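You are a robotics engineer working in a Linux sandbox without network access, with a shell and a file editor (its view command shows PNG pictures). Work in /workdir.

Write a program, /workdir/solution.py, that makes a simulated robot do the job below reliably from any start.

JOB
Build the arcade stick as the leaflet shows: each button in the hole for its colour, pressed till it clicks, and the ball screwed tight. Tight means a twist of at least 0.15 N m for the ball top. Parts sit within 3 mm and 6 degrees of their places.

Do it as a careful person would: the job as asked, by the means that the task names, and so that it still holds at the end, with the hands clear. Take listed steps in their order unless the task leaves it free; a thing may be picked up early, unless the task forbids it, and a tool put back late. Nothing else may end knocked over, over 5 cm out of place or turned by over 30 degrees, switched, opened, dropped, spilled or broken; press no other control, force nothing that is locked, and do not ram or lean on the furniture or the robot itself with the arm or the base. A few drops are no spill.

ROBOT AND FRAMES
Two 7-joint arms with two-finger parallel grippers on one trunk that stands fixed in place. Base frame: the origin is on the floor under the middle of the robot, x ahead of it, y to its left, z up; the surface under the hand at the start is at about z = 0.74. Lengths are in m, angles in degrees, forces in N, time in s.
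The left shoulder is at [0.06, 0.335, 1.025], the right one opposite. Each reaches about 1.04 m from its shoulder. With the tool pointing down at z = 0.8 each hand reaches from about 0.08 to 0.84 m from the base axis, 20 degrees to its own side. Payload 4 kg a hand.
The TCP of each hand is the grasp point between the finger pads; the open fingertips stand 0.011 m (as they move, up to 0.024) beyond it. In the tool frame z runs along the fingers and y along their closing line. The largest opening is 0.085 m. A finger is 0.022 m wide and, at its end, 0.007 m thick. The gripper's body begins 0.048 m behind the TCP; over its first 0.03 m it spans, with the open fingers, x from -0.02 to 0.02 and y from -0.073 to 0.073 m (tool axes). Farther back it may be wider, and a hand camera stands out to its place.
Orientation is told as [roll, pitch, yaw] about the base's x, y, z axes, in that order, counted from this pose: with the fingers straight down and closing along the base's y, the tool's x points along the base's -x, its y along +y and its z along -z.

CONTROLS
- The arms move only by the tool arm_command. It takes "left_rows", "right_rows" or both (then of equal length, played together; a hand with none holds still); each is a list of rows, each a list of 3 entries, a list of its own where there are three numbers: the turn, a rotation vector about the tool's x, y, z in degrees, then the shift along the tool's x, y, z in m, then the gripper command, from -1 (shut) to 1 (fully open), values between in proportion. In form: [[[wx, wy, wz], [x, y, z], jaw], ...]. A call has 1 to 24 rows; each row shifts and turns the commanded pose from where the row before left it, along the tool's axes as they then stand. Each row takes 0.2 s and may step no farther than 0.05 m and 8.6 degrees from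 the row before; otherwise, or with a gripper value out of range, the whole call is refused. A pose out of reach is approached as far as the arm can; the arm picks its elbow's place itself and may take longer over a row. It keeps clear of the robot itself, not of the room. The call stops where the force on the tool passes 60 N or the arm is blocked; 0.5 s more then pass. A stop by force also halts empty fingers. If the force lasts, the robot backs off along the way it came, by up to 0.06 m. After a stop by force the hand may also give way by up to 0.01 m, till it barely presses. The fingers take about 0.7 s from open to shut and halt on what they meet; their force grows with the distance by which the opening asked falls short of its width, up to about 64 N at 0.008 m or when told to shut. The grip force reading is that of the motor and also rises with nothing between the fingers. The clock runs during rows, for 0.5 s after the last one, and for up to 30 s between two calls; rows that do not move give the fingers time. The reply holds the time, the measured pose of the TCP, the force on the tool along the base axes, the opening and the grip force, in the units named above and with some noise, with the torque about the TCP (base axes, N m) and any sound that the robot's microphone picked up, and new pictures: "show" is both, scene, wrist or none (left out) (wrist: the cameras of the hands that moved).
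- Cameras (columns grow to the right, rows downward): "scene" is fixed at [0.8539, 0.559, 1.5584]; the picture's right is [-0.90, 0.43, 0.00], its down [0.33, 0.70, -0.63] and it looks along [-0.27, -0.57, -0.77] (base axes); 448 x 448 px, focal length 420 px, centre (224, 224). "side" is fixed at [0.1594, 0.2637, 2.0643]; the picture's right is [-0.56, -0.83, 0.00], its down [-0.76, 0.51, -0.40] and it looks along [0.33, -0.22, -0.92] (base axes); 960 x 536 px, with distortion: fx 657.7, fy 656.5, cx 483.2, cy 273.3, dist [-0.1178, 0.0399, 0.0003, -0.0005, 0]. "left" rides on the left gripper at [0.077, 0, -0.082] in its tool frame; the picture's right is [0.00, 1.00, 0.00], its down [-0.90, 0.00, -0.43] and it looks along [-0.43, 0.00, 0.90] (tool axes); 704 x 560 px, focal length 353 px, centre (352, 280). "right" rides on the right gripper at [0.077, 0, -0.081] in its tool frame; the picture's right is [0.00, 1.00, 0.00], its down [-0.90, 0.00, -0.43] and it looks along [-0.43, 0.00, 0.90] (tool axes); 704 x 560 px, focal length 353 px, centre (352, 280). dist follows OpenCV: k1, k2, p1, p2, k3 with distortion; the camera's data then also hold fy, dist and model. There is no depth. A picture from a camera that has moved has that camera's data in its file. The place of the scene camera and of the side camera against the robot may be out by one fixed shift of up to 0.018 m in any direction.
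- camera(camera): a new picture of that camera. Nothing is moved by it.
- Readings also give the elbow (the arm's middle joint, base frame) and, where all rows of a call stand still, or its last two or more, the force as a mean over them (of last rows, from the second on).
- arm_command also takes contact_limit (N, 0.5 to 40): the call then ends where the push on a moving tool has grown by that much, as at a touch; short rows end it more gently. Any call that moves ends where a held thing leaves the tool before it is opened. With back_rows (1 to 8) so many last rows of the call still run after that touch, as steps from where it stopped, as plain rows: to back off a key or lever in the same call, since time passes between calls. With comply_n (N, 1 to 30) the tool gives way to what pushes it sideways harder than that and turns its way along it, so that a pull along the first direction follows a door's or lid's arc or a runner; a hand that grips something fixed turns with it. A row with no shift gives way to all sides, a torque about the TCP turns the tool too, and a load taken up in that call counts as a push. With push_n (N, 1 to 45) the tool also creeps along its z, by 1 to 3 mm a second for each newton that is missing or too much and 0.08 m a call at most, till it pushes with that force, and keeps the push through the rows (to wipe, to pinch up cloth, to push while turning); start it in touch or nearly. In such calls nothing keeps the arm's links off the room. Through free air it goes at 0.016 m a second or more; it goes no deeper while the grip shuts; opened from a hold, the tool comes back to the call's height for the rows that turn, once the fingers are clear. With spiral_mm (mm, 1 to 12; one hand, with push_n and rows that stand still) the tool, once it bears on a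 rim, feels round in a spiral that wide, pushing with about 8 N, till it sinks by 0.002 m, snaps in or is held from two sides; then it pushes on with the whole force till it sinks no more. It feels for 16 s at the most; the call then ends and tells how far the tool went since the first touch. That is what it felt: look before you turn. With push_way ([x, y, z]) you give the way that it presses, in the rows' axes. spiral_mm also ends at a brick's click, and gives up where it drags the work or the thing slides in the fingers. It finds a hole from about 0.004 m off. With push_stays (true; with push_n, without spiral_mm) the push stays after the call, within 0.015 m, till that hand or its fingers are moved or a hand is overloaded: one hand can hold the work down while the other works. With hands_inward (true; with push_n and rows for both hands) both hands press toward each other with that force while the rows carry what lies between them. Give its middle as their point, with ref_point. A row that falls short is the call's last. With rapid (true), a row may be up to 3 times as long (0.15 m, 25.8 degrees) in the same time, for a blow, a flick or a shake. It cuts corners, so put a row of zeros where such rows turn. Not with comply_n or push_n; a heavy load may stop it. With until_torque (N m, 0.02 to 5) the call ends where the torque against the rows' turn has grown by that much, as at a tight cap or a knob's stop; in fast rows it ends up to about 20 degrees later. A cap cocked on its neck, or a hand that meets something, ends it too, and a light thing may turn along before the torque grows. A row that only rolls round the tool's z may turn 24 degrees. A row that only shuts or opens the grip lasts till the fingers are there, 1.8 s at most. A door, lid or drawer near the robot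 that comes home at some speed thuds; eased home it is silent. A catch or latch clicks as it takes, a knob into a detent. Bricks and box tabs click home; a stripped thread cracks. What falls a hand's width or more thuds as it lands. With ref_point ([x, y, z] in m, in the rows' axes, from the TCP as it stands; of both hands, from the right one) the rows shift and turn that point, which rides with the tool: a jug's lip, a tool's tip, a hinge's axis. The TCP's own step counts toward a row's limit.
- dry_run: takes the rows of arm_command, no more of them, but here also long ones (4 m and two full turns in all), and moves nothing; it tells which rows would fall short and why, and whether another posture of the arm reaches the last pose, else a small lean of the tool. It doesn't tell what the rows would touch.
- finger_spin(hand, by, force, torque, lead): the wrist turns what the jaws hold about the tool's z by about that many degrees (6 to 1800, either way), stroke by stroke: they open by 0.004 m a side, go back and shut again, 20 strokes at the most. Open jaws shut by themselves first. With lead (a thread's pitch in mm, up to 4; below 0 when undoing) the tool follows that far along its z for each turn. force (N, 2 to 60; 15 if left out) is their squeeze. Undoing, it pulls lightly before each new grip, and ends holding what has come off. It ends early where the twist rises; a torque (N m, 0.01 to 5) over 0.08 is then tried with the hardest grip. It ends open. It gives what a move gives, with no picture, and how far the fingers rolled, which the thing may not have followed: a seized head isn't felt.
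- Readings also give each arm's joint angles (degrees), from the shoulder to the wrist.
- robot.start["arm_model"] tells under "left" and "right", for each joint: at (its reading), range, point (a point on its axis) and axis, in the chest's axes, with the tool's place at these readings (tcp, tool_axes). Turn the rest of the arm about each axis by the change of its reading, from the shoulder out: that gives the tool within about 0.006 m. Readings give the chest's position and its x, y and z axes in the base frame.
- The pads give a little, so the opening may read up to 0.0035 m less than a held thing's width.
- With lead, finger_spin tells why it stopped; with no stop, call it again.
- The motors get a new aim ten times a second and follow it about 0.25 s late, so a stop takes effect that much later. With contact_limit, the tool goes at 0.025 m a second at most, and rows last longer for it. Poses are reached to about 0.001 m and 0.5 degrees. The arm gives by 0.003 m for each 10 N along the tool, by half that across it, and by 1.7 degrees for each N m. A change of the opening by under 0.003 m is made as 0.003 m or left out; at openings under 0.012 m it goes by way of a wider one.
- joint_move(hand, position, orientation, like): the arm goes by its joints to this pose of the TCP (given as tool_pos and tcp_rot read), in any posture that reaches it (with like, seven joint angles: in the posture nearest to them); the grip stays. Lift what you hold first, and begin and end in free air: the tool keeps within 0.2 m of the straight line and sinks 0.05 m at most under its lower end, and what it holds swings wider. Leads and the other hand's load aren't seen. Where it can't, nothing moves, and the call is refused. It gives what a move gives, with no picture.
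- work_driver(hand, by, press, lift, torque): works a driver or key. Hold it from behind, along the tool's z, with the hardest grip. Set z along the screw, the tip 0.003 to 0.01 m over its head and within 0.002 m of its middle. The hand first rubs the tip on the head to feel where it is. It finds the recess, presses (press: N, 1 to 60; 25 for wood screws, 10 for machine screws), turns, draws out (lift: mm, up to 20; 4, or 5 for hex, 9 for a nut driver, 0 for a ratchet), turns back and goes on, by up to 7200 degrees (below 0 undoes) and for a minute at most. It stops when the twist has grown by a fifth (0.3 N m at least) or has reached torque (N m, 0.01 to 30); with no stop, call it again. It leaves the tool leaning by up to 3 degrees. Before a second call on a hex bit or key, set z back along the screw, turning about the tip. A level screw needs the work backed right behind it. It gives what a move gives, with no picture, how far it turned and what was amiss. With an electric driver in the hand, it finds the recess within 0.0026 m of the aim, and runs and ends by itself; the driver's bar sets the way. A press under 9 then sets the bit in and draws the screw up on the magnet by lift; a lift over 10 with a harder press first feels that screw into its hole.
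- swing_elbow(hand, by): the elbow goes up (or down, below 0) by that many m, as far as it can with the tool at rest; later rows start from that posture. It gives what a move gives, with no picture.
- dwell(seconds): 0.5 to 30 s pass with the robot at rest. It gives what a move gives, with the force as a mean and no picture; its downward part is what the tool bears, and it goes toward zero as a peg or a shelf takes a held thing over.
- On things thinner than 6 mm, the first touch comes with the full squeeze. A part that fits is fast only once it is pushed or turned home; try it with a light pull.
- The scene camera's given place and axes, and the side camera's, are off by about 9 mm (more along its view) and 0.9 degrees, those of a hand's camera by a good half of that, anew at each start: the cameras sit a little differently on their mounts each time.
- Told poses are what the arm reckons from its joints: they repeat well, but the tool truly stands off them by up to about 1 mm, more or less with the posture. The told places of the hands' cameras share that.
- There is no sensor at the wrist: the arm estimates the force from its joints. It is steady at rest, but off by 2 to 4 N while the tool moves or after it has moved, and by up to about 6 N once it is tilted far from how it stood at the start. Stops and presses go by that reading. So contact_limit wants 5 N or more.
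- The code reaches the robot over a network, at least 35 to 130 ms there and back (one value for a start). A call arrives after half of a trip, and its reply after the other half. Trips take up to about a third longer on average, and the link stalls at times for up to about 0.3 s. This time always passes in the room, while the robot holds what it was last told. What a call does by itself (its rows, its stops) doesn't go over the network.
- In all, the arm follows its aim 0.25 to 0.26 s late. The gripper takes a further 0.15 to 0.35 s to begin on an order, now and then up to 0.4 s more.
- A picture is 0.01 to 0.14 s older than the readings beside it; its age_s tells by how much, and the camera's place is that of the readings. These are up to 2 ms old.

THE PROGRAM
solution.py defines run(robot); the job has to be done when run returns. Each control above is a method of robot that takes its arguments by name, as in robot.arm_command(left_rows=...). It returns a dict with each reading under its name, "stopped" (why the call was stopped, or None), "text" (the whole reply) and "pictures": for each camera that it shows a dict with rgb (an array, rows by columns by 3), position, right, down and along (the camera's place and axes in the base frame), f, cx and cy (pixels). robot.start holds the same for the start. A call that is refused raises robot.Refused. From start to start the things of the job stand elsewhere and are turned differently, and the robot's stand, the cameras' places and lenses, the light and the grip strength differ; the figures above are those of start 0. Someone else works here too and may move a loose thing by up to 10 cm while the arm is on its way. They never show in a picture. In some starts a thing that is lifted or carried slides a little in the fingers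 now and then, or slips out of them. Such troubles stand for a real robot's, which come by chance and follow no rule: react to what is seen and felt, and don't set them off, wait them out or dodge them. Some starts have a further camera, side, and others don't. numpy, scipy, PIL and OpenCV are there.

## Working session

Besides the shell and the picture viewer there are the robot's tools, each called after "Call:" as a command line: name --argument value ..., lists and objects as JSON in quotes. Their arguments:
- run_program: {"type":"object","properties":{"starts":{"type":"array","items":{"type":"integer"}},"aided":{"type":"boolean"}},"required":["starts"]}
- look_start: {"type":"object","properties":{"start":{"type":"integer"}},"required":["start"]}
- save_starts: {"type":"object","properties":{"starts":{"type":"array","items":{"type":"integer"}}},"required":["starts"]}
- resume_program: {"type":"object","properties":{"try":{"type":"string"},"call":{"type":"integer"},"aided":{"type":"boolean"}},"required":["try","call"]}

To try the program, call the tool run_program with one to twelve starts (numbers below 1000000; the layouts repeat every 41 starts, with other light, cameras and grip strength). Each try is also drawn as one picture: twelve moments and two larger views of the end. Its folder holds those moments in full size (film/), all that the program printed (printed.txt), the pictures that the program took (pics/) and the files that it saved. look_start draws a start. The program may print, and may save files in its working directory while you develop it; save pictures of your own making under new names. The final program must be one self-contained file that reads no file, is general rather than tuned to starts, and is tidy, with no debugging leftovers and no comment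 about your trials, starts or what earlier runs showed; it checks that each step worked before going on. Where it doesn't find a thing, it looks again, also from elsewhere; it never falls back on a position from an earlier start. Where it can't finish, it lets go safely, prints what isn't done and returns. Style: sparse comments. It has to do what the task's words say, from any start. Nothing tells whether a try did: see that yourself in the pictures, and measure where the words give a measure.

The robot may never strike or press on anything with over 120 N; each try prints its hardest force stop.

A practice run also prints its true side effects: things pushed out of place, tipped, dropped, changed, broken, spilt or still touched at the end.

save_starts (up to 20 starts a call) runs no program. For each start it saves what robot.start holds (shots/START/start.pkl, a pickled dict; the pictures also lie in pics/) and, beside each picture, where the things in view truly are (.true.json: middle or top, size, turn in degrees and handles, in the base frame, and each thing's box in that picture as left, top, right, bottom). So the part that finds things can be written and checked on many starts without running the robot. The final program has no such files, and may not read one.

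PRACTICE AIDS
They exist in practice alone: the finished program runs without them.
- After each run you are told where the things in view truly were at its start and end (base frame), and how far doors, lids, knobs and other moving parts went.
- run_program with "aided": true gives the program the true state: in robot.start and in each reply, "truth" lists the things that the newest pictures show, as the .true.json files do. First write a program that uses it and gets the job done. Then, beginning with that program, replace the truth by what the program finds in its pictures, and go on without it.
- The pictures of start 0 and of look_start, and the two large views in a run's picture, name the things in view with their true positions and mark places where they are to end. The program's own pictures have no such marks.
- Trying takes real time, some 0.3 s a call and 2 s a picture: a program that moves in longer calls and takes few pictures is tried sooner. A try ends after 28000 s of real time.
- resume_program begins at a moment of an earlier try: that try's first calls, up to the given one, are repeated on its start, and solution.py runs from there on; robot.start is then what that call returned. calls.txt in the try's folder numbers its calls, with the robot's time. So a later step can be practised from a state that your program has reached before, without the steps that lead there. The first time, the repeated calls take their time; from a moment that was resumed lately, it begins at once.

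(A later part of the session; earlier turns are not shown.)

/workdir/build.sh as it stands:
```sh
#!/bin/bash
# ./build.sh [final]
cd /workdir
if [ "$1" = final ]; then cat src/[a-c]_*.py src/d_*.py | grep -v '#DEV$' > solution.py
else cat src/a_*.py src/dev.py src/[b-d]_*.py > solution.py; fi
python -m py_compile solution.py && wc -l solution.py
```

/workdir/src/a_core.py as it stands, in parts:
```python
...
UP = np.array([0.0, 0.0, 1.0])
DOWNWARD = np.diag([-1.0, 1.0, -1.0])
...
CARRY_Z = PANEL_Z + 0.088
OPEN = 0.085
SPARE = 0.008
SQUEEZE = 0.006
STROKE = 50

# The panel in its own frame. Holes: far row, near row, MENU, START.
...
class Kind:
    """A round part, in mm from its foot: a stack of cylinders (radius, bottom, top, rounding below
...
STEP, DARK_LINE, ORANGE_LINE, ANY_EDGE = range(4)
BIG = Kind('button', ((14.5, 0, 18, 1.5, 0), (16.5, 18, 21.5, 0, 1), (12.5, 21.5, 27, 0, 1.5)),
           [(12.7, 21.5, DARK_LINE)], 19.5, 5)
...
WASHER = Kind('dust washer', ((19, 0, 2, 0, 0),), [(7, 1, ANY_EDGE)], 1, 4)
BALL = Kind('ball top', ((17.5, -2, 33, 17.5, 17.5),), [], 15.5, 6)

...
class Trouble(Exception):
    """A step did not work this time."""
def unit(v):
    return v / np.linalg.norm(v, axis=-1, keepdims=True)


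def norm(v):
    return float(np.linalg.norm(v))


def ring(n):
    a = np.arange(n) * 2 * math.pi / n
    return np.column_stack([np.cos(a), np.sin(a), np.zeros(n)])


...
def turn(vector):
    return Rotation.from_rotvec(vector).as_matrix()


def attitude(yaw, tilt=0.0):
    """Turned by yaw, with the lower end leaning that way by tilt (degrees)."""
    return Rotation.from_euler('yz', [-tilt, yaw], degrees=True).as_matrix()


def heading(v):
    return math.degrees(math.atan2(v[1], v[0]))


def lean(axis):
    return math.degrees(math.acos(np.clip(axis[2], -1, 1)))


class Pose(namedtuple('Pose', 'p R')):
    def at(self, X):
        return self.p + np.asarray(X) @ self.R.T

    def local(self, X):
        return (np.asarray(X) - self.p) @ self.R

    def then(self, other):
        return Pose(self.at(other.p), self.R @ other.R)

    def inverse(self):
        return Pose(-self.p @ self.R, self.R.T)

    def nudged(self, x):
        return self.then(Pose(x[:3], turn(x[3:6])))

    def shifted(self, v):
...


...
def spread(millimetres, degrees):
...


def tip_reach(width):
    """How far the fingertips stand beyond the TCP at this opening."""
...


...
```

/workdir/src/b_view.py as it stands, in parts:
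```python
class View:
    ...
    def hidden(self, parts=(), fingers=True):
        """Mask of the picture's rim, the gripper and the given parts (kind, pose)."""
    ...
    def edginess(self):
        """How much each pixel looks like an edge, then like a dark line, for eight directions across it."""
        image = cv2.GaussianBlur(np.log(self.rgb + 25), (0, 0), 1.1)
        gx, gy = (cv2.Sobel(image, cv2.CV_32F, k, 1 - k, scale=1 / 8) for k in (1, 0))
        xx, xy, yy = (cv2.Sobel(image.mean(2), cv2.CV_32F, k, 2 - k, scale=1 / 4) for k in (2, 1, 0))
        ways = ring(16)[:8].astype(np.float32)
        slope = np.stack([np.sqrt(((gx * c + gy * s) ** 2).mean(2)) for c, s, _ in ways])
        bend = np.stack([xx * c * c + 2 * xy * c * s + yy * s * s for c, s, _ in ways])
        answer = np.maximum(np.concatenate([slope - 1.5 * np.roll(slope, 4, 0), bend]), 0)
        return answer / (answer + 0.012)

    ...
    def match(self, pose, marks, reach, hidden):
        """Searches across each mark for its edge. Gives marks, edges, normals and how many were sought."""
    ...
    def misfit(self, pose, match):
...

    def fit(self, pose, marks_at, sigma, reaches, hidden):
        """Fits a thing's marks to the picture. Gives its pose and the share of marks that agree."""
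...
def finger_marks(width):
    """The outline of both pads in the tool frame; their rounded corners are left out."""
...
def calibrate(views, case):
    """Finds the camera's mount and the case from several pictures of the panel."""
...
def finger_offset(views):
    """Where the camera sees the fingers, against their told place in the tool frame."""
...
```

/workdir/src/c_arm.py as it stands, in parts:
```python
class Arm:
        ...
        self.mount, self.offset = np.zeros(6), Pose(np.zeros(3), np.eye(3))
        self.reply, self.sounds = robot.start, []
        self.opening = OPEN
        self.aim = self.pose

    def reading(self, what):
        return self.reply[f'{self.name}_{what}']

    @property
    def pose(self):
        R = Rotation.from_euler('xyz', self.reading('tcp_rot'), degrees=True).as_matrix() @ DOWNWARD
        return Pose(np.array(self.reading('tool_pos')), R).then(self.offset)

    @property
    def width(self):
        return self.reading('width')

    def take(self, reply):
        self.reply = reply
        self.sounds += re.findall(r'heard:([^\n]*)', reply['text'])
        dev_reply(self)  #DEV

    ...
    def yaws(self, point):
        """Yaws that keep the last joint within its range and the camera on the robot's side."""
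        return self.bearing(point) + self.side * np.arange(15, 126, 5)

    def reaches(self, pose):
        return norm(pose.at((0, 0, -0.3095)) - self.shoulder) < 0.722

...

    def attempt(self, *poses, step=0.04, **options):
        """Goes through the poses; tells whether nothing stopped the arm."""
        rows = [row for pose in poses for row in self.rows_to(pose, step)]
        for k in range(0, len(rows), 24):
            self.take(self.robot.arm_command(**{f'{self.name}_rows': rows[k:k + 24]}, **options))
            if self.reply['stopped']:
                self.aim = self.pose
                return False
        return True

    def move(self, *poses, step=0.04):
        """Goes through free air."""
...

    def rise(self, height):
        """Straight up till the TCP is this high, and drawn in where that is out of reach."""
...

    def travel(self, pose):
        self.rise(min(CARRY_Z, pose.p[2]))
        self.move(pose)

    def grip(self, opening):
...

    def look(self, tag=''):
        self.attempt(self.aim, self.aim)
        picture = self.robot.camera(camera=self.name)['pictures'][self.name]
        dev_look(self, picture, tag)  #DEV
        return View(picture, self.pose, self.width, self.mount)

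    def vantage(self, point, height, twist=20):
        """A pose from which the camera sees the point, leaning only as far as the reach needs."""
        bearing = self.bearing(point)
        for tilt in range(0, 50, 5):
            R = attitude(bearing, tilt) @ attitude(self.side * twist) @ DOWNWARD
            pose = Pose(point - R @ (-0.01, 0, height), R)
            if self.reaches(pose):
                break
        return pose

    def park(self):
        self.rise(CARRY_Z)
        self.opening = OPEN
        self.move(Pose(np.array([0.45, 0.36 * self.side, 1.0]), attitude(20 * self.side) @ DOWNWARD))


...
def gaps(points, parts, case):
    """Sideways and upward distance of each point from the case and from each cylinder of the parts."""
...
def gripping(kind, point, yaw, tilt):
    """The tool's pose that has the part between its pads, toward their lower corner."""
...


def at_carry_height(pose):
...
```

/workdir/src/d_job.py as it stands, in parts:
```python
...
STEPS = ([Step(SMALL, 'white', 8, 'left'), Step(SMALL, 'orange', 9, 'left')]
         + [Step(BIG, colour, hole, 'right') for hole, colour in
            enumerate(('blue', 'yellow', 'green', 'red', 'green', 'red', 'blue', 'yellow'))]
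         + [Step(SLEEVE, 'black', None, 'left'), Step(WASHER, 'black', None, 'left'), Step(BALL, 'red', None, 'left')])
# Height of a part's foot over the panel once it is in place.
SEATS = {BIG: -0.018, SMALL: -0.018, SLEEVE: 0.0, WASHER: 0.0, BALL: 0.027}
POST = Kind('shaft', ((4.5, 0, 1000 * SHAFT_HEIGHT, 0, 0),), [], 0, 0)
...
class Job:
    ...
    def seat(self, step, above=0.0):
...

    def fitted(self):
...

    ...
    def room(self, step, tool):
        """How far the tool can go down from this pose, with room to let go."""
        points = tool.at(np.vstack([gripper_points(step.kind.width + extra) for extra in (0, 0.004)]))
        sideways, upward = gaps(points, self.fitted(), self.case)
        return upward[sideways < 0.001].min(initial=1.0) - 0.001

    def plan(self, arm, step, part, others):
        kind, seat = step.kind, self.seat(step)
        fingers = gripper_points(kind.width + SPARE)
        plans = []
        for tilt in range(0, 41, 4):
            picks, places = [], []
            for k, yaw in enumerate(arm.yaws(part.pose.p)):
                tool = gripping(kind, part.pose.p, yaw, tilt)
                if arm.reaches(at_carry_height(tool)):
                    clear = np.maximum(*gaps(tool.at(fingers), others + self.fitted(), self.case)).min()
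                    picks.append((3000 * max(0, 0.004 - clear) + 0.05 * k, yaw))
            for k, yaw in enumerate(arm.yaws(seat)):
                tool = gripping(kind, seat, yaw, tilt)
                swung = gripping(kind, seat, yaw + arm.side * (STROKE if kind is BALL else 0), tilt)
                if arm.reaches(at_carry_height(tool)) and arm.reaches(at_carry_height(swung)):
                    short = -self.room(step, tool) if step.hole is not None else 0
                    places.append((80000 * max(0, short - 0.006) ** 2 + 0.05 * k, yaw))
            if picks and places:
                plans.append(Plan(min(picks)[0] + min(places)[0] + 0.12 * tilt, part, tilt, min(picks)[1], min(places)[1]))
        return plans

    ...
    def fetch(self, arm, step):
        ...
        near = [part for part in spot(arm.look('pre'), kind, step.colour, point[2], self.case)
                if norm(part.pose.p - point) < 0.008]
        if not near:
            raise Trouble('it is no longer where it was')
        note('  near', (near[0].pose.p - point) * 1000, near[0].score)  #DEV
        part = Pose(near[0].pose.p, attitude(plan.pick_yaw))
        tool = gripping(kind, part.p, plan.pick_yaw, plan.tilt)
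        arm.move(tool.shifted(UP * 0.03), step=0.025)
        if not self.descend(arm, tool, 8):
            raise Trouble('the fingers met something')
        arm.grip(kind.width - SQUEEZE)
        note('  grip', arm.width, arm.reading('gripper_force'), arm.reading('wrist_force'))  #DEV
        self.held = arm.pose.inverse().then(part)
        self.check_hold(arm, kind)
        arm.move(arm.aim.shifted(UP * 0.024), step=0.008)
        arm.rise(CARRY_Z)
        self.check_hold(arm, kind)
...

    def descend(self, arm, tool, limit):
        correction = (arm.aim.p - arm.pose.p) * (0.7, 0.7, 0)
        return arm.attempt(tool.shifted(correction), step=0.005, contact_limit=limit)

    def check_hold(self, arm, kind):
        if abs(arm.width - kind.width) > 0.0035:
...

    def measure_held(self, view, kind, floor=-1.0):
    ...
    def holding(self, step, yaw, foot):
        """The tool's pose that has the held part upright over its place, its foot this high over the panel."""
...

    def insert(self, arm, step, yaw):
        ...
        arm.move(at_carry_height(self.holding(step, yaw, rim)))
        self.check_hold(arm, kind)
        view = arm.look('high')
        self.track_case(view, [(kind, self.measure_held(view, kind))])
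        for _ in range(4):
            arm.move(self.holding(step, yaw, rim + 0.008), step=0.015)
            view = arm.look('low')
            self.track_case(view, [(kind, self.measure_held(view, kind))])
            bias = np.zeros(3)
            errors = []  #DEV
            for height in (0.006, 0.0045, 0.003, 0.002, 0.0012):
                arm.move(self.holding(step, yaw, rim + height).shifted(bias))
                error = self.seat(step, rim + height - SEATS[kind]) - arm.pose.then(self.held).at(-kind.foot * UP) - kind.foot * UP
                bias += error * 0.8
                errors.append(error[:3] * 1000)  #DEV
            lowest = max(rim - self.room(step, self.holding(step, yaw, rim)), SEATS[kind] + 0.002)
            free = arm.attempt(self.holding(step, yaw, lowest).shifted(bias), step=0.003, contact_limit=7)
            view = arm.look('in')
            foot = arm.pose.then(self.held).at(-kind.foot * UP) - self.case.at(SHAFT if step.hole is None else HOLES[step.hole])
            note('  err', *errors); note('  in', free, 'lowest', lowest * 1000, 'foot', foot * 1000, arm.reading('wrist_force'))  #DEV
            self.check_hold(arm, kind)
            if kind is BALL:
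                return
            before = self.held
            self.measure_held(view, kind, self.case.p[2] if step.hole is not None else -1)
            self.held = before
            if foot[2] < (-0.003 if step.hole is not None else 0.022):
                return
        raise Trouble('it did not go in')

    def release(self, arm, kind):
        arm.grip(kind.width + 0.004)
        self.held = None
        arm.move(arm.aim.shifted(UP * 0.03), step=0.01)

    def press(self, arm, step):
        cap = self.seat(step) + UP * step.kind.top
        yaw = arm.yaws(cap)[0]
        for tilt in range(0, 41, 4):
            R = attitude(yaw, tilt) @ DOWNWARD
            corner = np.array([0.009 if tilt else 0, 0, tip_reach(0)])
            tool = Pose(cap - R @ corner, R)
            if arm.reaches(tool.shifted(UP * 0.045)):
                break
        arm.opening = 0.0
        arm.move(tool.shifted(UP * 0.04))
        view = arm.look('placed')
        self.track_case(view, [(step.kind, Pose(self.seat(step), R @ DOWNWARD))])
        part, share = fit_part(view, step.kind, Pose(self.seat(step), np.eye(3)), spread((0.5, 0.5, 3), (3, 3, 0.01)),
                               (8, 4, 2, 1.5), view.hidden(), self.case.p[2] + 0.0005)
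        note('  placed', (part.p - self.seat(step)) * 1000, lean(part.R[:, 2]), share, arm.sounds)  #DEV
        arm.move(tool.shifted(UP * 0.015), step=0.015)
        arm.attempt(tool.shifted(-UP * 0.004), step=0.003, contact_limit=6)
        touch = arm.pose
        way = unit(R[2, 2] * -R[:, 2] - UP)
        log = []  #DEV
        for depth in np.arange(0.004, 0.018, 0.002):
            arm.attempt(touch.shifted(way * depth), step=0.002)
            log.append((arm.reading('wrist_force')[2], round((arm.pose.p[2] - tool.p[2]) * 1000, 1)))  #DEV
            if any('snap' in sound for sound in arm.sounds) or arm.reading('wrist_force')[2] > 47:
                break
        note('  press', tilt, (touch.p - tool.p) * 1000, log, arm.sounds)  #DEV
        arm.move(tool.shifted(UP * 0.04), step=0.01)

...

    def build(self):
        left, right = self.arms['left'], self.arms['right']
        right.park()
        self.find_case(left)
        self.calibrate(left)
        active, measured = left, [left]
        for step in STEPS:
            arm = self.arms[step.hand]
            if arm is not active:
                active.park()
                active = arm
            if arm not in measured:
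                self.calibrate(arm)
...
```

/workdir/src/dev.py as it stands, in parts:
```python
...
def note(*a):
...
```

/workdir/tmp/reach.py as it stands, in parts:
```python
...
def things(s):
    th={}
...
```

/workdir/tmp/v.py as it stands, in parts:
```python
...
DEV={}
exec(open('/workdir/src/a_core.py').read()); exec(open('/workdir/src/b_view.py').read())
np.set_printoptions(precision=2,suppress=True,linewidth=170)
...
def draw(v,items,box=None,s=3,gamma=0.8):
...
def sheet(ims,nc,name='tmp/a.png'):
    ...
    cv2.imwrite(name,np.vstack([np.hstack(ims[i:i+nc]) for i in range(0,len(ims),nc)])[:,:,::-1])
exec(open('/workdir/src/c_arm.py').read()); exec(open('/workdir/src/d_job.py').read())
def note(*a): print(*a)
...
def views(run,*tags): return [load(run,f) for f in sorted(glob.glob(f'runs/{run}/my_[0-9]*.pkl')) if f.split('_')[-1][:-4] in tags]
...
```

View /workdir/tmp/a.png

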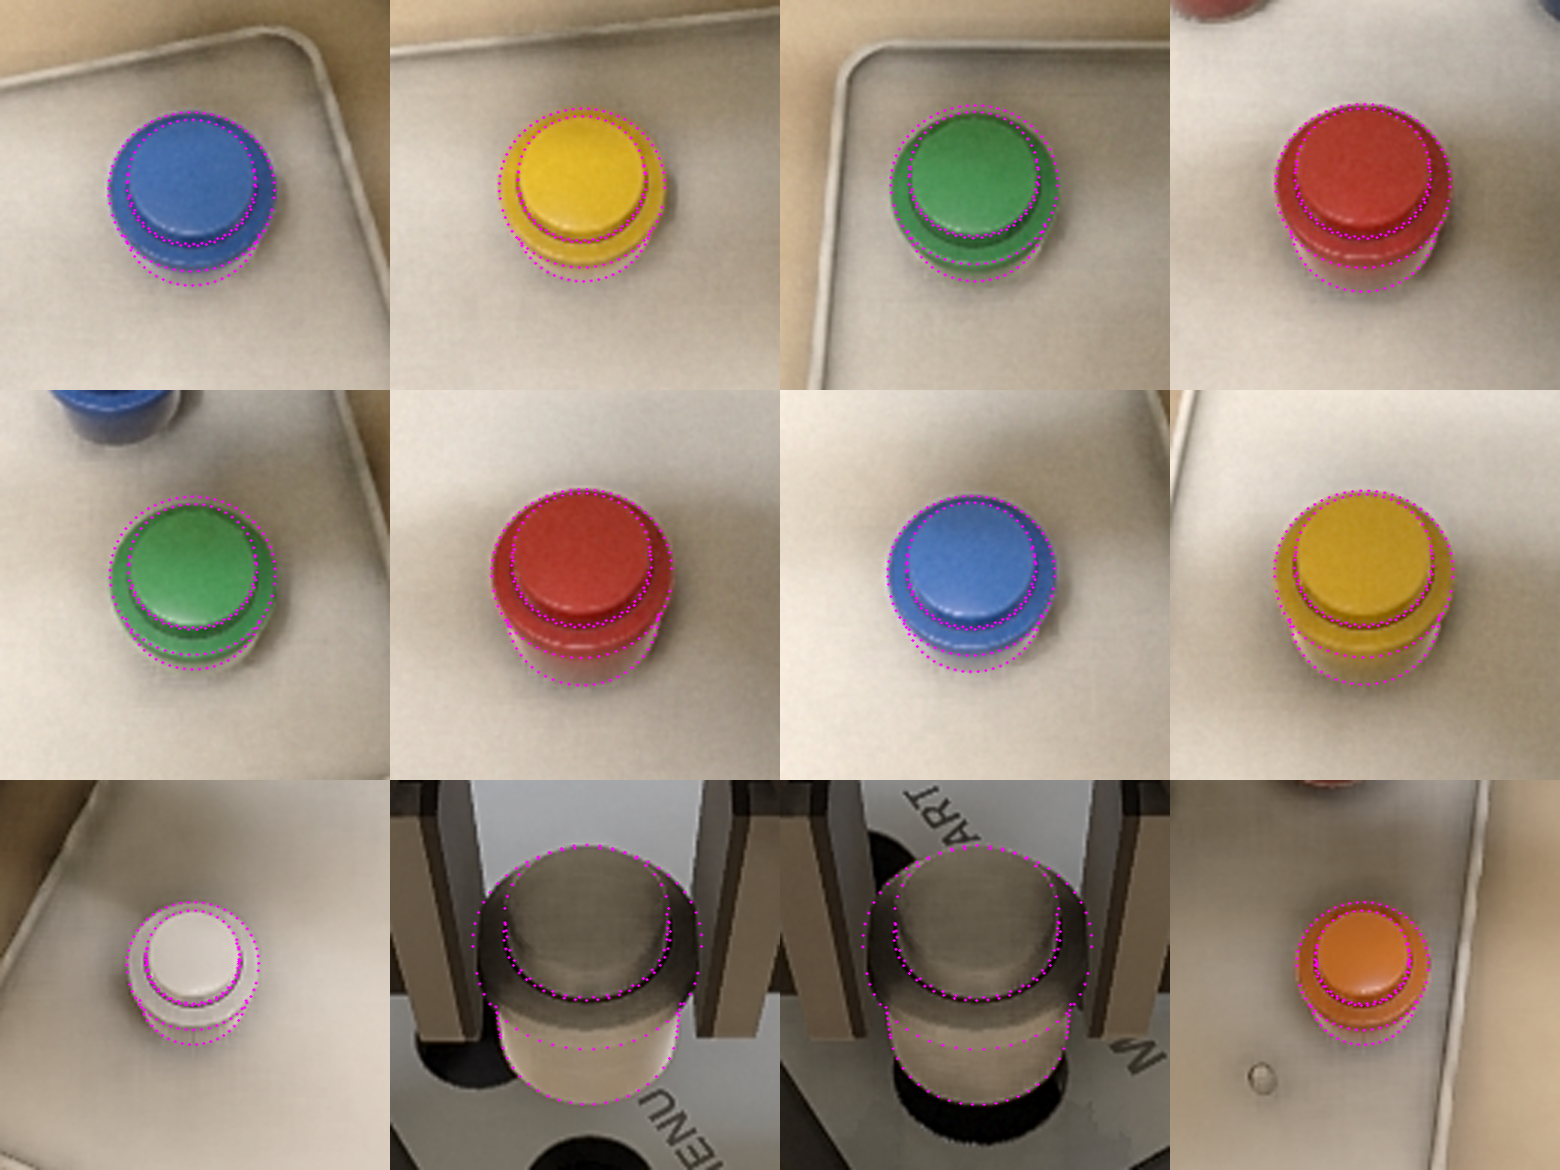

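```bash
cd /workdir; python - <<'E'
s=open('src/a_core.py').read()
a=s.index("BIG = Kind("); b=s.index("BALL = Kind(")
s=s[:a]+'''BIG = Kind('button', ((14.6, 0, 17.4, 2.5, 0), (16.35, 17.4, 21.5, 0, 1.5), (12.25, 21.5, 26.3, 0, 1.4)),
           [(12.6, 21.4, DARK_LINE)], 19.5, 5)
SMALL = Kind('small button', ((11.65, 0, 17.4, 2.5, 0), (13.4, 17.4, 21.5, 0, 1.5), (9.25, 21.5, 26.3, 0, 1.4)),
             [(9.6, 21.4, DARK_LINE)], 19.5, 5)
SLEEVE = Kind('sleeve', ((6.2, 0, 27.2, 0, 0.5),), [(5.4, 27.2, ANY_EDGE)], 19, 7)
WASHER = Kind('dust washer', ((18.85, 0, 2.2, 0, 0),), [(6.8, 1, ANY_EDGE)], 1, 4)
'''+s[b:]
open('src/a_core.py','w').write(s)
s=open('src/b_view.py').read()
s=s.replace("return answer / (answer + 0.012)","return np.sqrt(np.minimum(answer / 0.09, 1))")
open('src/b_view.py','w').write(s)
E
cat > tmp/t4.py <<'E'
exec(open('tmp/v.py').read())
ims=[]
for run in ('008_start0','008_start7'):
  V=views(run,'calib')
  for vs in (V[:4],V[4:8]):
    m,c,sh=calibrate(vs,vs[0].case); o=finger_offset(vs)
    stack = np.stack([view.rgb for view in vs]); lighter = np.argsort(stack.mean(3), 0)[2:, ..., None]
    v=copy.copy(vs[0]); v.rgb=np.take_along_axis(stack, lighter, 0).mean(0)
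    pads=finger_marks(v.width); seen,share=v.fit(v.tool, lambda _: pads, spread((2, 2, 1), (0.2, 0.2, 0.3)), (12, 8, 4, 2), v.hidden(fingers=False))
    mm=v.match(seen,pads,2,v.hidden(fingers=False)); r=v.misfit(seen,mm)
    print(run,vs[0].hand,[w.width for w in vs],sh,m[:3]*1000,o*1000,np.degrees(Rotation.from_matrix(v.tool.R.T@seen.R).as_rotvec()),np.median(r.reshape(6,-1),1) if len(r)==60 else len(r),'cam in fingers',seen.local(v.camera.p)*1000, 'z off',DEV['calib'][12:].reshape(-1,6)[:,2]*1000)
    ims.append(draw(v,[(seen,pads[0])],(130,310,580,470),3))
sheet(ims,1)
E
python tmp/t4.py; grep -h "w 0.0[0-3]" runs/008_start0/my_calls.txt | awk '{for(i=1;i<NF;i++) if($i=="w") print $3,$(i+1)}' | sort | uniq -c | sort -rn | head -12
```

```text
008_start0 left [0.0852, 0.0852, 0.0852, 0.0852] 0.9758494804830103 [-1.11 -1.39 -0.95] [ 0.43 -0.37 -0.04] [-0.01  0.05  0.02] [-0.18  0.23 -0.27 -0.14  0.19 -0.26] cam in fingers [ 79.26  -0.87 -81.95] z off [ 0.05 -0.01 -0.13  0.09]
008_start0 right [0.0852, 0.0852, 0.0852, 0.0852] 0.8917268184342032 [-2.32 -1.62  6.54] [-1.23  0.51  1.39] [-0.02  0.06  0.09] [-0.18  0.17 -0.32 -0.2   0.2  -0.41] cam in fingers [ 76.44  -2.48 -76.12] z off [-0.08 -0.01  0.03  0.06]
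008_start7 left [0.0852, 0.0852, 0.0852, 0.0852] 0.9750485167729415 [-0.24  2.84  5.93] [-1.12  1.01  0.46] [-0.06  0.04  0.18] [-0.03  0.12 -0.14 -0.16  0.12 -0.16] cam in fingers [ 72.1    0.   -77.75] z off [ 0.03 -0.06 -0.05  0.08]
008_start7 right [0.0852, 0.0852, 0.0852, 0.0852] 0.8802024746906637 [3.07 2.96 7.82] [-0.05 -1.14  0.8 ] [-0.05  0.05  0.16] [-0.08  0.11 -0.2  -0.16  0.09 -0.16] cam in fingers [ 71.21   3.3  -76.37] z off [-0.07 -0.02 -0.04  0.14]
    112 r 0.0329
     32 l 0.012
     28 l 0.0268
     23 l 0.036
     14 l 0.0348
     10 r 0.0372
      8 l 0.0355
      6 r 0.0376
      4 l 0.0312
      4 l 0.0204
      2 l 0.0173
```

View /workdir/tmp/a.png

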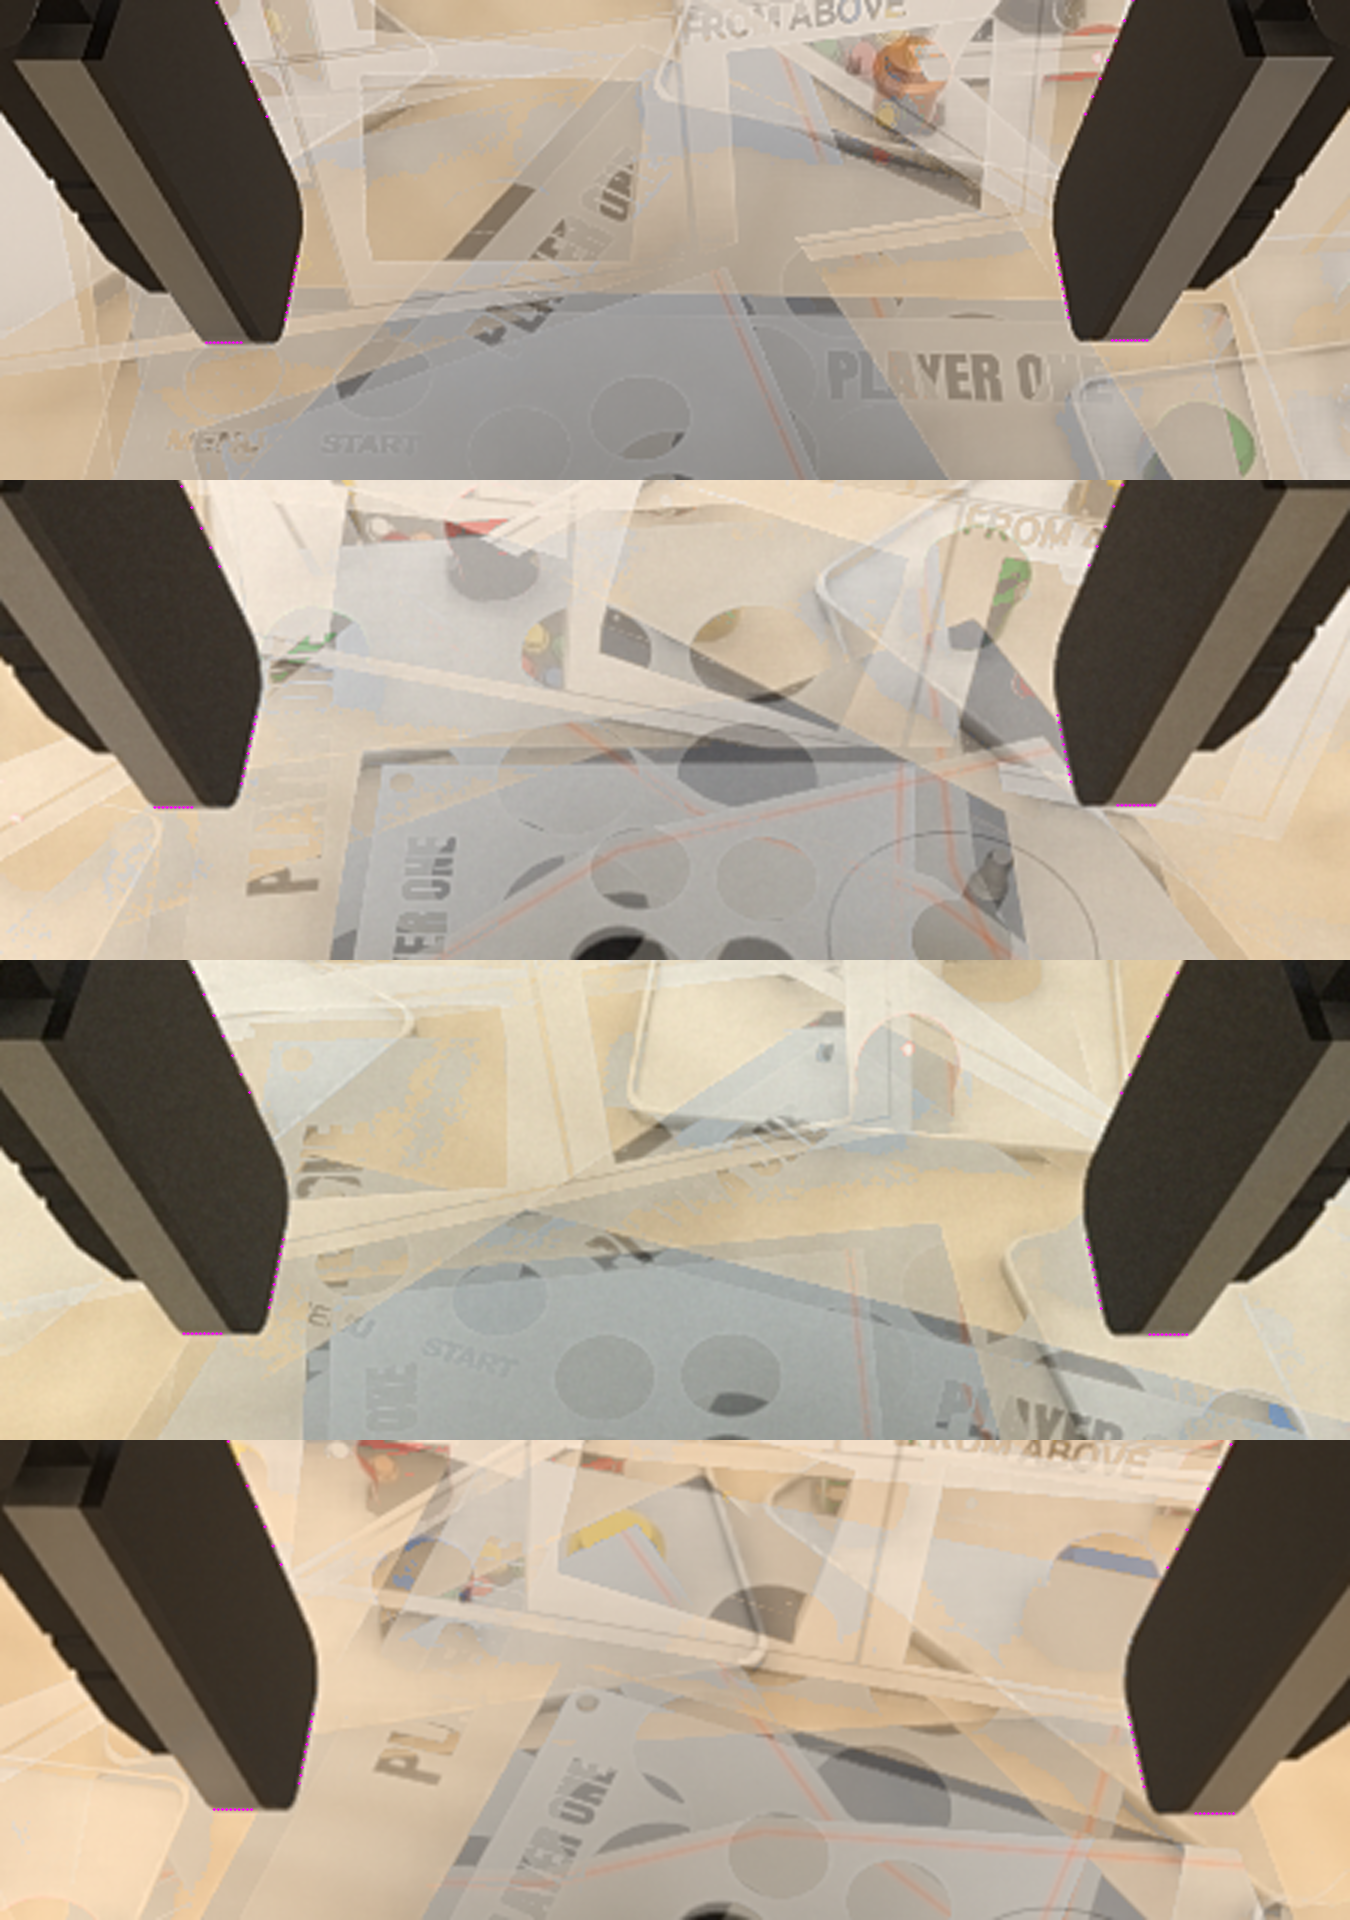

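```bash
cd /workdir; tail -9 runs/008_start0/my_calls.txt | cut -c1-700; python - <<'E'
import sys; sys.path.insert(0,'tmp'); from reach import *
r=[]
for s in range(40):
    n=things(s); d=[v for k,v in n.items() if 'door' in k]; b=min(n['arcade button'],key=lambda t:t['centre'][1])['centre']
    if d: r.append((s,round(b[1]-d[0][0]['centre'][1],3),d[0][0]['centre'][:2],b[:2]))
print(len(r),sorted(r,key=lambda x:x[1])[:5]); print(sorted(r,key=lambda x:-x[2][1])[:4]); print(sorted(r,key=lambda x:x[2][0])[:3])
E
```

```text
553 588.6 l [0.5206, -0.0011, 0.8677] [0.2, 0.1, -21.6] e [-0.87 -0.56  0.8 ] F [0.3, -1.0, 0.8] [0.11, -0.07, -0.01] w 0.0348 30.2 [16.0, 50.5, -40.0, 73.6, 32.7, 67.4, 143.6] [0.371, 0.2479, 1.2961] []
554 589.4 l [0.5208, -0.0013, 0.8668] [0.2, 0.1, -21.6] e [-0.3  -0.51  0.83] F [0.3, -0.9, 0.5] [0.13, -0.06, -0.02] w 0.0348 30.8 [16.1, 50.5, -40.0, 73.6, 32.7, 67.3, 143.5] [0.372, 0.247, 1.2949] []
555 590.1 l [0.5193, -0.0022, 0.8666] [0.2, 0.0, -21.7] e [-1.27 -1.31  1.44] F [0.7, -0.7, 0.3] [0.13, 0.02, -0.06] w 0.0348 30.5 [16.1, 50.4, -40.0, 73.9, 32.7, 67.1, 143.3] [0.3709, 0.247, 1.2961] []
556 591.6 l [0.5204, -0.0014, 0.8592] [0.1, 0.1, -21.6] e [-0.8  -1.15  2.72] F [0.6, -0.7, 1.3] [0.11, 0.02, -0.04] w 0.0348 30.4 [16.1, 51.0, -39.8, 74.3, 33.0, 66.3, 143.2] [0.3741, 0.2471, 1.2929] ["stopped in row 3 (left hand): the force on the tool changed by as much as was asked; the commanded pose now lies on the row's line, as far along as the tool got"]
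557 592.5 l [0.5204, -0.0014, 0.8592] [0.1, 0.1, -21.6] e [0. 0. 0.] F [0.6, -0.7, 1.1] [0.11, 0.02, -0.05] w 0.0348 30.7 [16.1, 51.0, -39.8, 74.2, 33.0, 66.3, 143.2] [0.3741, 0.2471, 1.2929] []
559 654.9 l [0.5205, -0.0009, 0.8574] [0.1, 0.3, -42.0] e [ 0.07  0.7  -1.8 ] F [-0.7, -0.4, -0.1] [0.08, -0.13, -0.09] w 0.0504 0.0 [13.0, 54.0, -47.8, 73.9, 39.9, 69.3, 159.4] [0.3911, 0.2619, 1.2762] ['fingers rolled: 740.0', 'strokes: 5']
560 655.6 l [0.5205, -0.0009, 0.8574] [0.1, 0.3, -42.0] e [0. 0. 0.] F [-0.7, -0.4, -0.1] [0.08, -0.16, -0.1] w 0.0504 0.1 [13.0, 54.0, -47.8, 73.9, 39.9, 69.3, 159.4] [0.3911, 0.2619, 1.2762] []
561 656.8 l [0.5204, -0.0007, 0.8828] [0.1, 0.3, -42.0] e [-0.1   0.2  -0.16] F [0.7, -0.5, -0.5] [0.05, 0.08, -0.01] w 0.0504 0.0 [12.8, 52.2, -48.7, 72.3, 38.7, 72.2, 160.4] [0.383, 0.264, 1.2861] []
562 659.5 l [0.4487, 0.3608, 1.0006] [-0.1, -0.1, 20.2] e [-1.58  0.3   0.64] F [0.1, -0.5, -0.9] [0.09, -0.1, 0.03] w 0.0852 0.2 [-39.1, 19.5, -45.9, 98.2, 14.8, 68.5, 149.2] [0.1611, 0.4218, 1.423] []
34 [(19, 0.229, [0.597, -0.656], [0.684, -0.427]), (20, 0.229, [0.547, -0.556], [0.552, -0.327]), (35, 0.229, [0.647, -0.556], [0.646, -0.327]), (39, 0.229, [0.597, -0.556], [0.741, -0.327]), (1, 0.23, [0.547, -0.556], [0.549, -0.326])]
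[(5, 0.231, [0.597, -0.506], [0.66, -0.275]), (6, 0.242, [0.547, -0.506], [0.618, -0.264]), (12, 0.251, [0.647, -0.506], [0.715, -0.255]), (17, 0.232, [0.647, -0.506], [0.794, -0.274])]
[(0, 0.243, [0.547, -0.556], [0.683, -0.313]), (1, 0.23, [0.547, -0.556], [0.549, -0.326]), (3, 0.246, [0.547, -0.606], [0.612, -0.36])]
```

```bash
cd /workdir; python - <<'E'
s=open('src/c_arm.py').read()
s=s.replace('''    def travel(self, pose):
        self.rise(min(CARRY_Z, pose.p[2]))
        self.move(pose)
''','''    def tuck_elbow(self):
        """Keeps the elbow over the line from shoulder to wrist, away from the walls."""
        outward = self.side * unit(np.cross(UP, self.pose.at((0, 0, -WRIST)) - self.shoulder))
        if (self.reading('elbow') - self.shoulder) @ outward > 0.07:
            self.take(self.robot.swing_elbow(hand=self.name, by=0.15))

    def travel(self, pose):
        self.rise(min(CARRY_Z, pose.p[2]))
        self.tuck_elbow()
        self.move(pose)

    def trim(self):
        """Takes half of the gap between aim and reading as an error of the reckoned aim."""
        gap = self.aim.inverse().then(self.pose)
        self.aim = self.aim.nudged(np.concatenate([gap.p, Rotation.from_matrix(gap.R).as_rotvec()]) / 2)
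''')
s=s.replace("(0, 0, -0.3095)","(0, 0, -WRIST)")
s=s.replace('''        self.attempt(self.aim, self.aim)
        picture''','''        self.attempt(self.aim, self.aim)
        self.trim()
        picture''')
s=s.replace("np.arange(15, 126, 5)","np.arange(20, 126, 5)")
s=s.replace('''        self.rise(CARRY_Z)
        self.opening = OPEN
        self.move(Pose(np.array([0.45, 0.36 * self.side, 1.0]), attitude(20 * self.side) @ DOWNWARD))''','''        self.travel(Pose(np.array([0.45, 0.34 * self.side, 1.0]), attitude(30 * self.side) @ DOWNWARD))''')
s=s.replace('''    def take(self, reply):''','''    @property
    def force(self):
        return np.array(self.reading('wrist_force'))

    def take(self, reply):''')
s=s.replace("twist=20):","twist=25):")
open('src/c_arm.py','w').write(s)
s=open('src/a_core.py').read()
s=s.replace("STROKE = 50\n","WRIST = 0.3095\n")
open('src/a_core.py','w').write(s)
s=open('src/d_job.py').read()
s=s.replace("SEATS = {BIG: -0.018, SMALL: -0.018,","SEATS = {BIG: -0.0174, SMALL: -0.0174,")
s=s.replace('''                swung = gripping(kind, seat, yaw + arm.side * (STROKE if kind is BALL else 0), tilt)
                if arm.reaches(at_carry_height(tool)) and arm.reaches(at_carry_height(swung)):''','''                if arm.reaches(at_carry_height(tool)):''')
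s=s.replace("gaps(points, self.fitted(), self.case)\n        return upward","gaps(points, self.fitted()[step.hole is None:][:11 if step.hole is not None else 10], self.case)\n        return upward")
s=s.replace('''    def descend(self, arm, tool, limit):
        correction = (arm.aim.p - arm.pose.p) * (0.7, 0.7, 0)
        return arm.attempt(tool.shifted(correction), step=0.005, contact_limit=limit)

''','')
s=s.replace("        if not self.descend(arm, tool, 8):","        arm.trim()\n        if not arm.attempt(tool, step=0.005, contact_limit=8):")
a=s.index("            bias = np.zeros(3)"); b=s.index("    def release")
s=s[:a]+'''            errors = []  #DEV
            for height in (0.005, 0.003, 0.0012):
                arm.move(self.holding(step, yaw, rim + height))
                errors.append((arm.pose.then(self.held).at(-kind.foot * UP) - self.seat(step, rim + height - SEATS[kind] - kind.foot)) * 1000)  #DEV
                arm.trim()
            lowest = max(rim - self.room(step, self.holding(step, yaw, rim)), SEATS[kind] + 0.002)
            free = arm.attempt(self.holding(step, yaw, lowest), step=0.003, contact_limit=7)
            view = arm.look('in')
            self.check_hold(arm, kind)
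            part = self.measure_held(view, kind, self.case.p[2] if step.hole is not None else -1)
            foot = part.at(kind.stack[0, 0] * ring(12) - kind.foot * UP)[:, 2].max() - self.case.p[2]
            note('  err', *errors); note('  in', free, 'lowest', lowest * 1000, 'foot', foot * 1000, (part.p - self.seat(step)) * 1000, arm.reading('wrist_force'))  #DEV
            if kind is BALL or foot < (-0.0025 if step.hole is not None else 0.02):
                return
        raise Trouble('it did not go in')

'''+s[b:]
a=s.index("        touch = arm.pose"); b=s.index("    def build")
s=s[:a]+'''        rest = arm.force
        log = []  #DEV
        touch = arm.pose  #DEV
        for _ in range(12):
            push = arm.force - rest
            if any('snap' in sound for sound in arm.sounds) or push[2] > 48:
                break
            arm.attempt(arm.aim.shifted(push * (0.0002, 0.0002, 0) - UP * 0.005), step=0.003)
            log.append((arm.force - rest).round().astype(int).tolist() + [round(float(arm.pose.p[2] - tool.p[2]) * 1000, 1)])  #DEV
        note('  press', tilt, (touch.p - tool.p) * 1000, log, arm.sounds)  #DEV
        arm.move(tool.shifted(UP * 0.04), step=0.01)

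    def screw(self, arm, step):
        """Turns the ball about the shaft stroke by stroke; the tool leans only as far as the reach needs."""
        centre = self.seat(step, 0.002)
        bearing = arm.bearing(centre)

        def stroke(tilt, half):
            turned = [attitude(bearing + yaw, tilt) @ attitude(arm.side * (half + 22)) @ DOWNWARD
                      for yaw in np.arange(half, -half - 1, -7.5)]
            return [Pose(centre - R @ (0, 0, tip_reach(BALL.width) - 0.008), R) for R in turned]

        choices = [stroke(tilt, 52.5 if tilt < 10 else 37.5) for tilt in range(0, 41, 4)]
        poses = next((way for way in choices if all(arm.reaches(pose) for pose in way)), choices[-1])
        note('  strokes', len(poses), lean(-poses[0].R[:, 2]))  #DEV
        self.held = None
        arm.grip(BALL.width + SPARE)
        for _ in range(40):
            arm.move(*[Pose(centre - R @ (0, 0, tip_reach(BALL.width) - 0.008), R) for R in arm.turns_to(poses[0].R)])
            arm.grip(BALL.width - 0.004)
            t0 = arm.reading('wrist_torque')  #DEV
            free = arm.attempt(*[pose.shifted(-0.002 * UP) for pose in poses[1:]], until_torque=0.3)
            note('  stroke', free, t0, arm.reading('wrist_torque'), arm.force, arm.reading('gripper_force'), (arm.pose.at((0, 0, tip_reach(BALL.width) - 0.008)) - centre) * 1000, heading(arm.pose.R[:, 1]), arm.sounds)  #DEV
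            if not free:
                dev_twist(self, arm, centre)  #DEV
            arm.grip(BALL.width + SPARE)
            note('    open', arm.reading('wrist_torque'))  #DEV
            if not free:
                return
        raise Trouble('the ball did not come tight')

'''+s[b:]
s=s.replace("        right.park()\n","        right.park()\n        STEPS[:] = dev_steps(STEPS)  #DEV\n")
open('src/d_job.py','w').write(s)
s=open('src/c_arm.py').read()
s=s.replace('''    def attempt(self''','''    def turns_to(self, R):
        spin = Rotation.from_matrix(self.aim.R.T @ R).as_rotvec()
        n = max(1, math.ceil(math.degrees(norm(spin)) / 8))
        return [self.aim.R @ turn(spin * k / n) for k in range(1, n + 1)]

    def attempt(self''')
open('src/c_arm.py','w').write(s)
E
cat >> src/dev.py <<'E'
def dev_steps(steps):
    return steps[10:]
def dev_twist(job, arm, centre):
    for squeeze in (0.004, 0.006, 0.02):
        arm.grip(BALL.width - squeeze)
        for k in range(6):
            R = attitude(-2)
            arm.attempt(Pose(centre + R @ (arm.aim.p - centre), R @ arm.aim.R))
            note('   twist', squeeze * 1000, arm.reading('gripper_force'), arm.reading('wrist_torque'), heading(arm.pose.R[:, 1]), arm.force, arm.sounds)


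E
sed -i 's/self.fitted()\[step.hole is None:\]\[:11 if step.hole is not None else 10\]/[(k, p) for k, p in self.fitted() if step.hole is not None or k in (BIG, SMALL)]/' src/d_job.py; ./build.sh
```

```text
939 solution.py
```

Call:
run_program --starts '[3,11]'

```text
start 3: the program ran to its end; ended at 72 s after 68 calls; force stops 0; side effects: as sleeve is still touched; picture: runs/009_start3/film.png
truly, at the start (base frame, m): arcade stick middle [0.562, -0.035, 0.785], turned -8.0 degrees; shaft sleeve middle [0.645, 0.355, 0.757], turned 90.0 degrees; dust washer middle [0.645, 0.295, 0.757], turned 90.0 degrees; arcade button middle [0.612, -0.36, 0.758], turned 89.0 degrees; arcade button middle [0.549, -0.229, 0.758], turned 89.0 degrees; arcade button middle [0.64, -0.221, 0.758], turned -134.0 degrees; arcade button middle [0.548, -0.294, 0.758], turned 89.0 degrees; arcade button middle [0.547, -0.359, 0.758], turned 89.0 degrees; arcade button middle [0.613, -0.295, 0.758], turned 89.0 degrees; arcade button middle [0.669, -0.358, 0.758], turned -10.0 degrees; arcade button middle [0.678, -0.296, 0.758], turned 89.0 degrees; small arcade button middle [0.565, 0.358, 0.758], turned 90.0 degrees; small arcade button middle [0.567, 0.251, 0.758], turned 37.0 degrees; ball top middle [0.679, 0.225, 0.761], turned -74.0 degrees; bottom letter boxes door middle [0.547, -0.606, 1.07], turned to 0.0 degrees (shut 0.0, open 105.0); button tray middle [0.613, -0.295, 0.744], turned -91.0 degrees
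truly, at the end (base frame, m): arcade stick middle [0.562, -0.035, 0.785], turned -8.0 degrees; shaft sleeve middle [0.48, -0.035, 0.863], turned 50.0 degrees; dust washer middle [0.645, 0.295, 0.757], turned 90.0 degrees; arcade button middle [0.612, -0.36, 0.758], turned 89.0 degrees; arcade button middle [0.549, -0.229, 0.758], turned 89.0 degrees; arcade button middle [0.64, -0.221, 0.758], turned -134.0 degrees; arcade button middle [0.548, -0.294, 0.758], turned 89.0 degrees; arcade button middle [0.547, -0.359, 0.758], turned 89.0 degrees; arcade button middle [0.613, -0.295, 0.758], turned 89.0 degrees; arcade button middle [0.669, -0.358, 0.758], turned -10.0 degrees; arcade button middle [0.678, -0.296, 0.758], turned 89.0 degrees; small arcade button middle [0.565, 0.358, 0.758], turned 90.0 degrees; small arcade button middle [0.567, 0.251, 0.758], turned 37.0 degrees; ball top middle [0.679, 0.225, 0.761], turned -74.0 degrees; bottom letter boxes door middle [0.547, -0.606, 1.07], turned to 0.0 degrees (shut 0.0, open 105.0); network plug middle [0.566, -0.438, 0.746], turned 90.0 degrees
truly, parts that move: bottom letter boxes door turns from 0 (shut) to 105 (open) degrees: 0 at the start, 0 to 0 on the way, 0 at the end
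Not done: it did not go in

start 11: the program ran to its end; ended at 74 s after 68 calls; force stops 0; side effects: as sleeve is still touched; picture: runs/009_start11/film.png
truly, at the start (base frame, m): arcade stick middle [0.718, 0.061, 0.785], turned 99.0 degrees; shaft sleeve middle [0.695, 0.405, 0.757], turned 90.0 degrees; dust washer middle [0.695, 0.345, 0.757], turned 90.0 degrees; arcade button middle [0.659, -0.314, 0.758], turned 180.0 degrees; arcade button middle [0.603, -0.155, 0.758], turned 26.0 degrees; arcade button middle [0.719, -0.232, 0.758], turned 165.0 degrees; arcade button middle [0.608, -0.223, 0.758], turned -51.0 degrees; arcade button middle [0.6, -0.305, 0.758], turned 90.0 degrees; arcade button middle [0.665, -0.24, 0.758], turned 90.0 degrees; arcade button middle [0.665, -0.175, 0.758], turned 90.0 degrees; arcade button middle [0.721, -0.308, 0.758], turned 52.0 degrees; small arcade button middle [0.615, 0.408, 0.758], turned 90.0 degrees; small arcade button middle [0.615, 0.352, 0.758], turned 90.0 degrees; ball top middle [0.7, 0.282, 0.76], turned -123.0 degrees; bottom letter boxes door middle [0.597, -0.556, 1.07], turned to 0.0 degrees (shut 0.0, open 105.0); network plug middle [0.616, -0.388, 0.746], turned 90.0 degrees
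truly, at the end (base frame, m): arcade stick middle [0.718, 0.061, 0.785], turned 99.0 degrees; shaft sleeve middle [0.745, -0.024, 0.858], turned 58.0 degrees; dust washer middle [0.695, 0.345, 0.757], turned 90.0 degrees; arcade button middle [0.659, -0.314, 0.758], turned 180.0 degrees; arcade button middle [0.603, -0.155, 0.758], turned 26.0 degrees; arcade button middle [0.719, -0.232, 0.758], turned 165.0 degrees; arcade button middle [0.608, -0.223, 0.758], turned -51.0 degrees; arcade button middle [0.6, -0.305, 0.758], turned 90.0 degrees; arcade button middle [0.665, -0.24, 0.758], turned 90.0 degrees; arcade button middle [0.665, -0.175, 0.758], turned 90.0 degrees; arcade button middle [0.721, -0.308, 0.758], turned 52.0 degrees; small arcade button middle [0.615, 0.408, 0.758], turned 90.0 degrees; small arcade button middle [0.615, 0.352, 0.758], turned 90.0 degrees; ball top middle [0.7, 0.282, 0.76], turned -123.0 degrees; arcade stick leaflet middle [0.96, 0.06, 0.873], turned -90.0 degrees; button tray middle [0.665, -0.24, 0.744], turned -90.0 degrees
truly, parts that move: bottom letter boxes door turns from 0 (shut) to 105 (open) degrees: 0 at the start, 0 to 0 on the way, 0 at the end
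Not done: it did not go in
```

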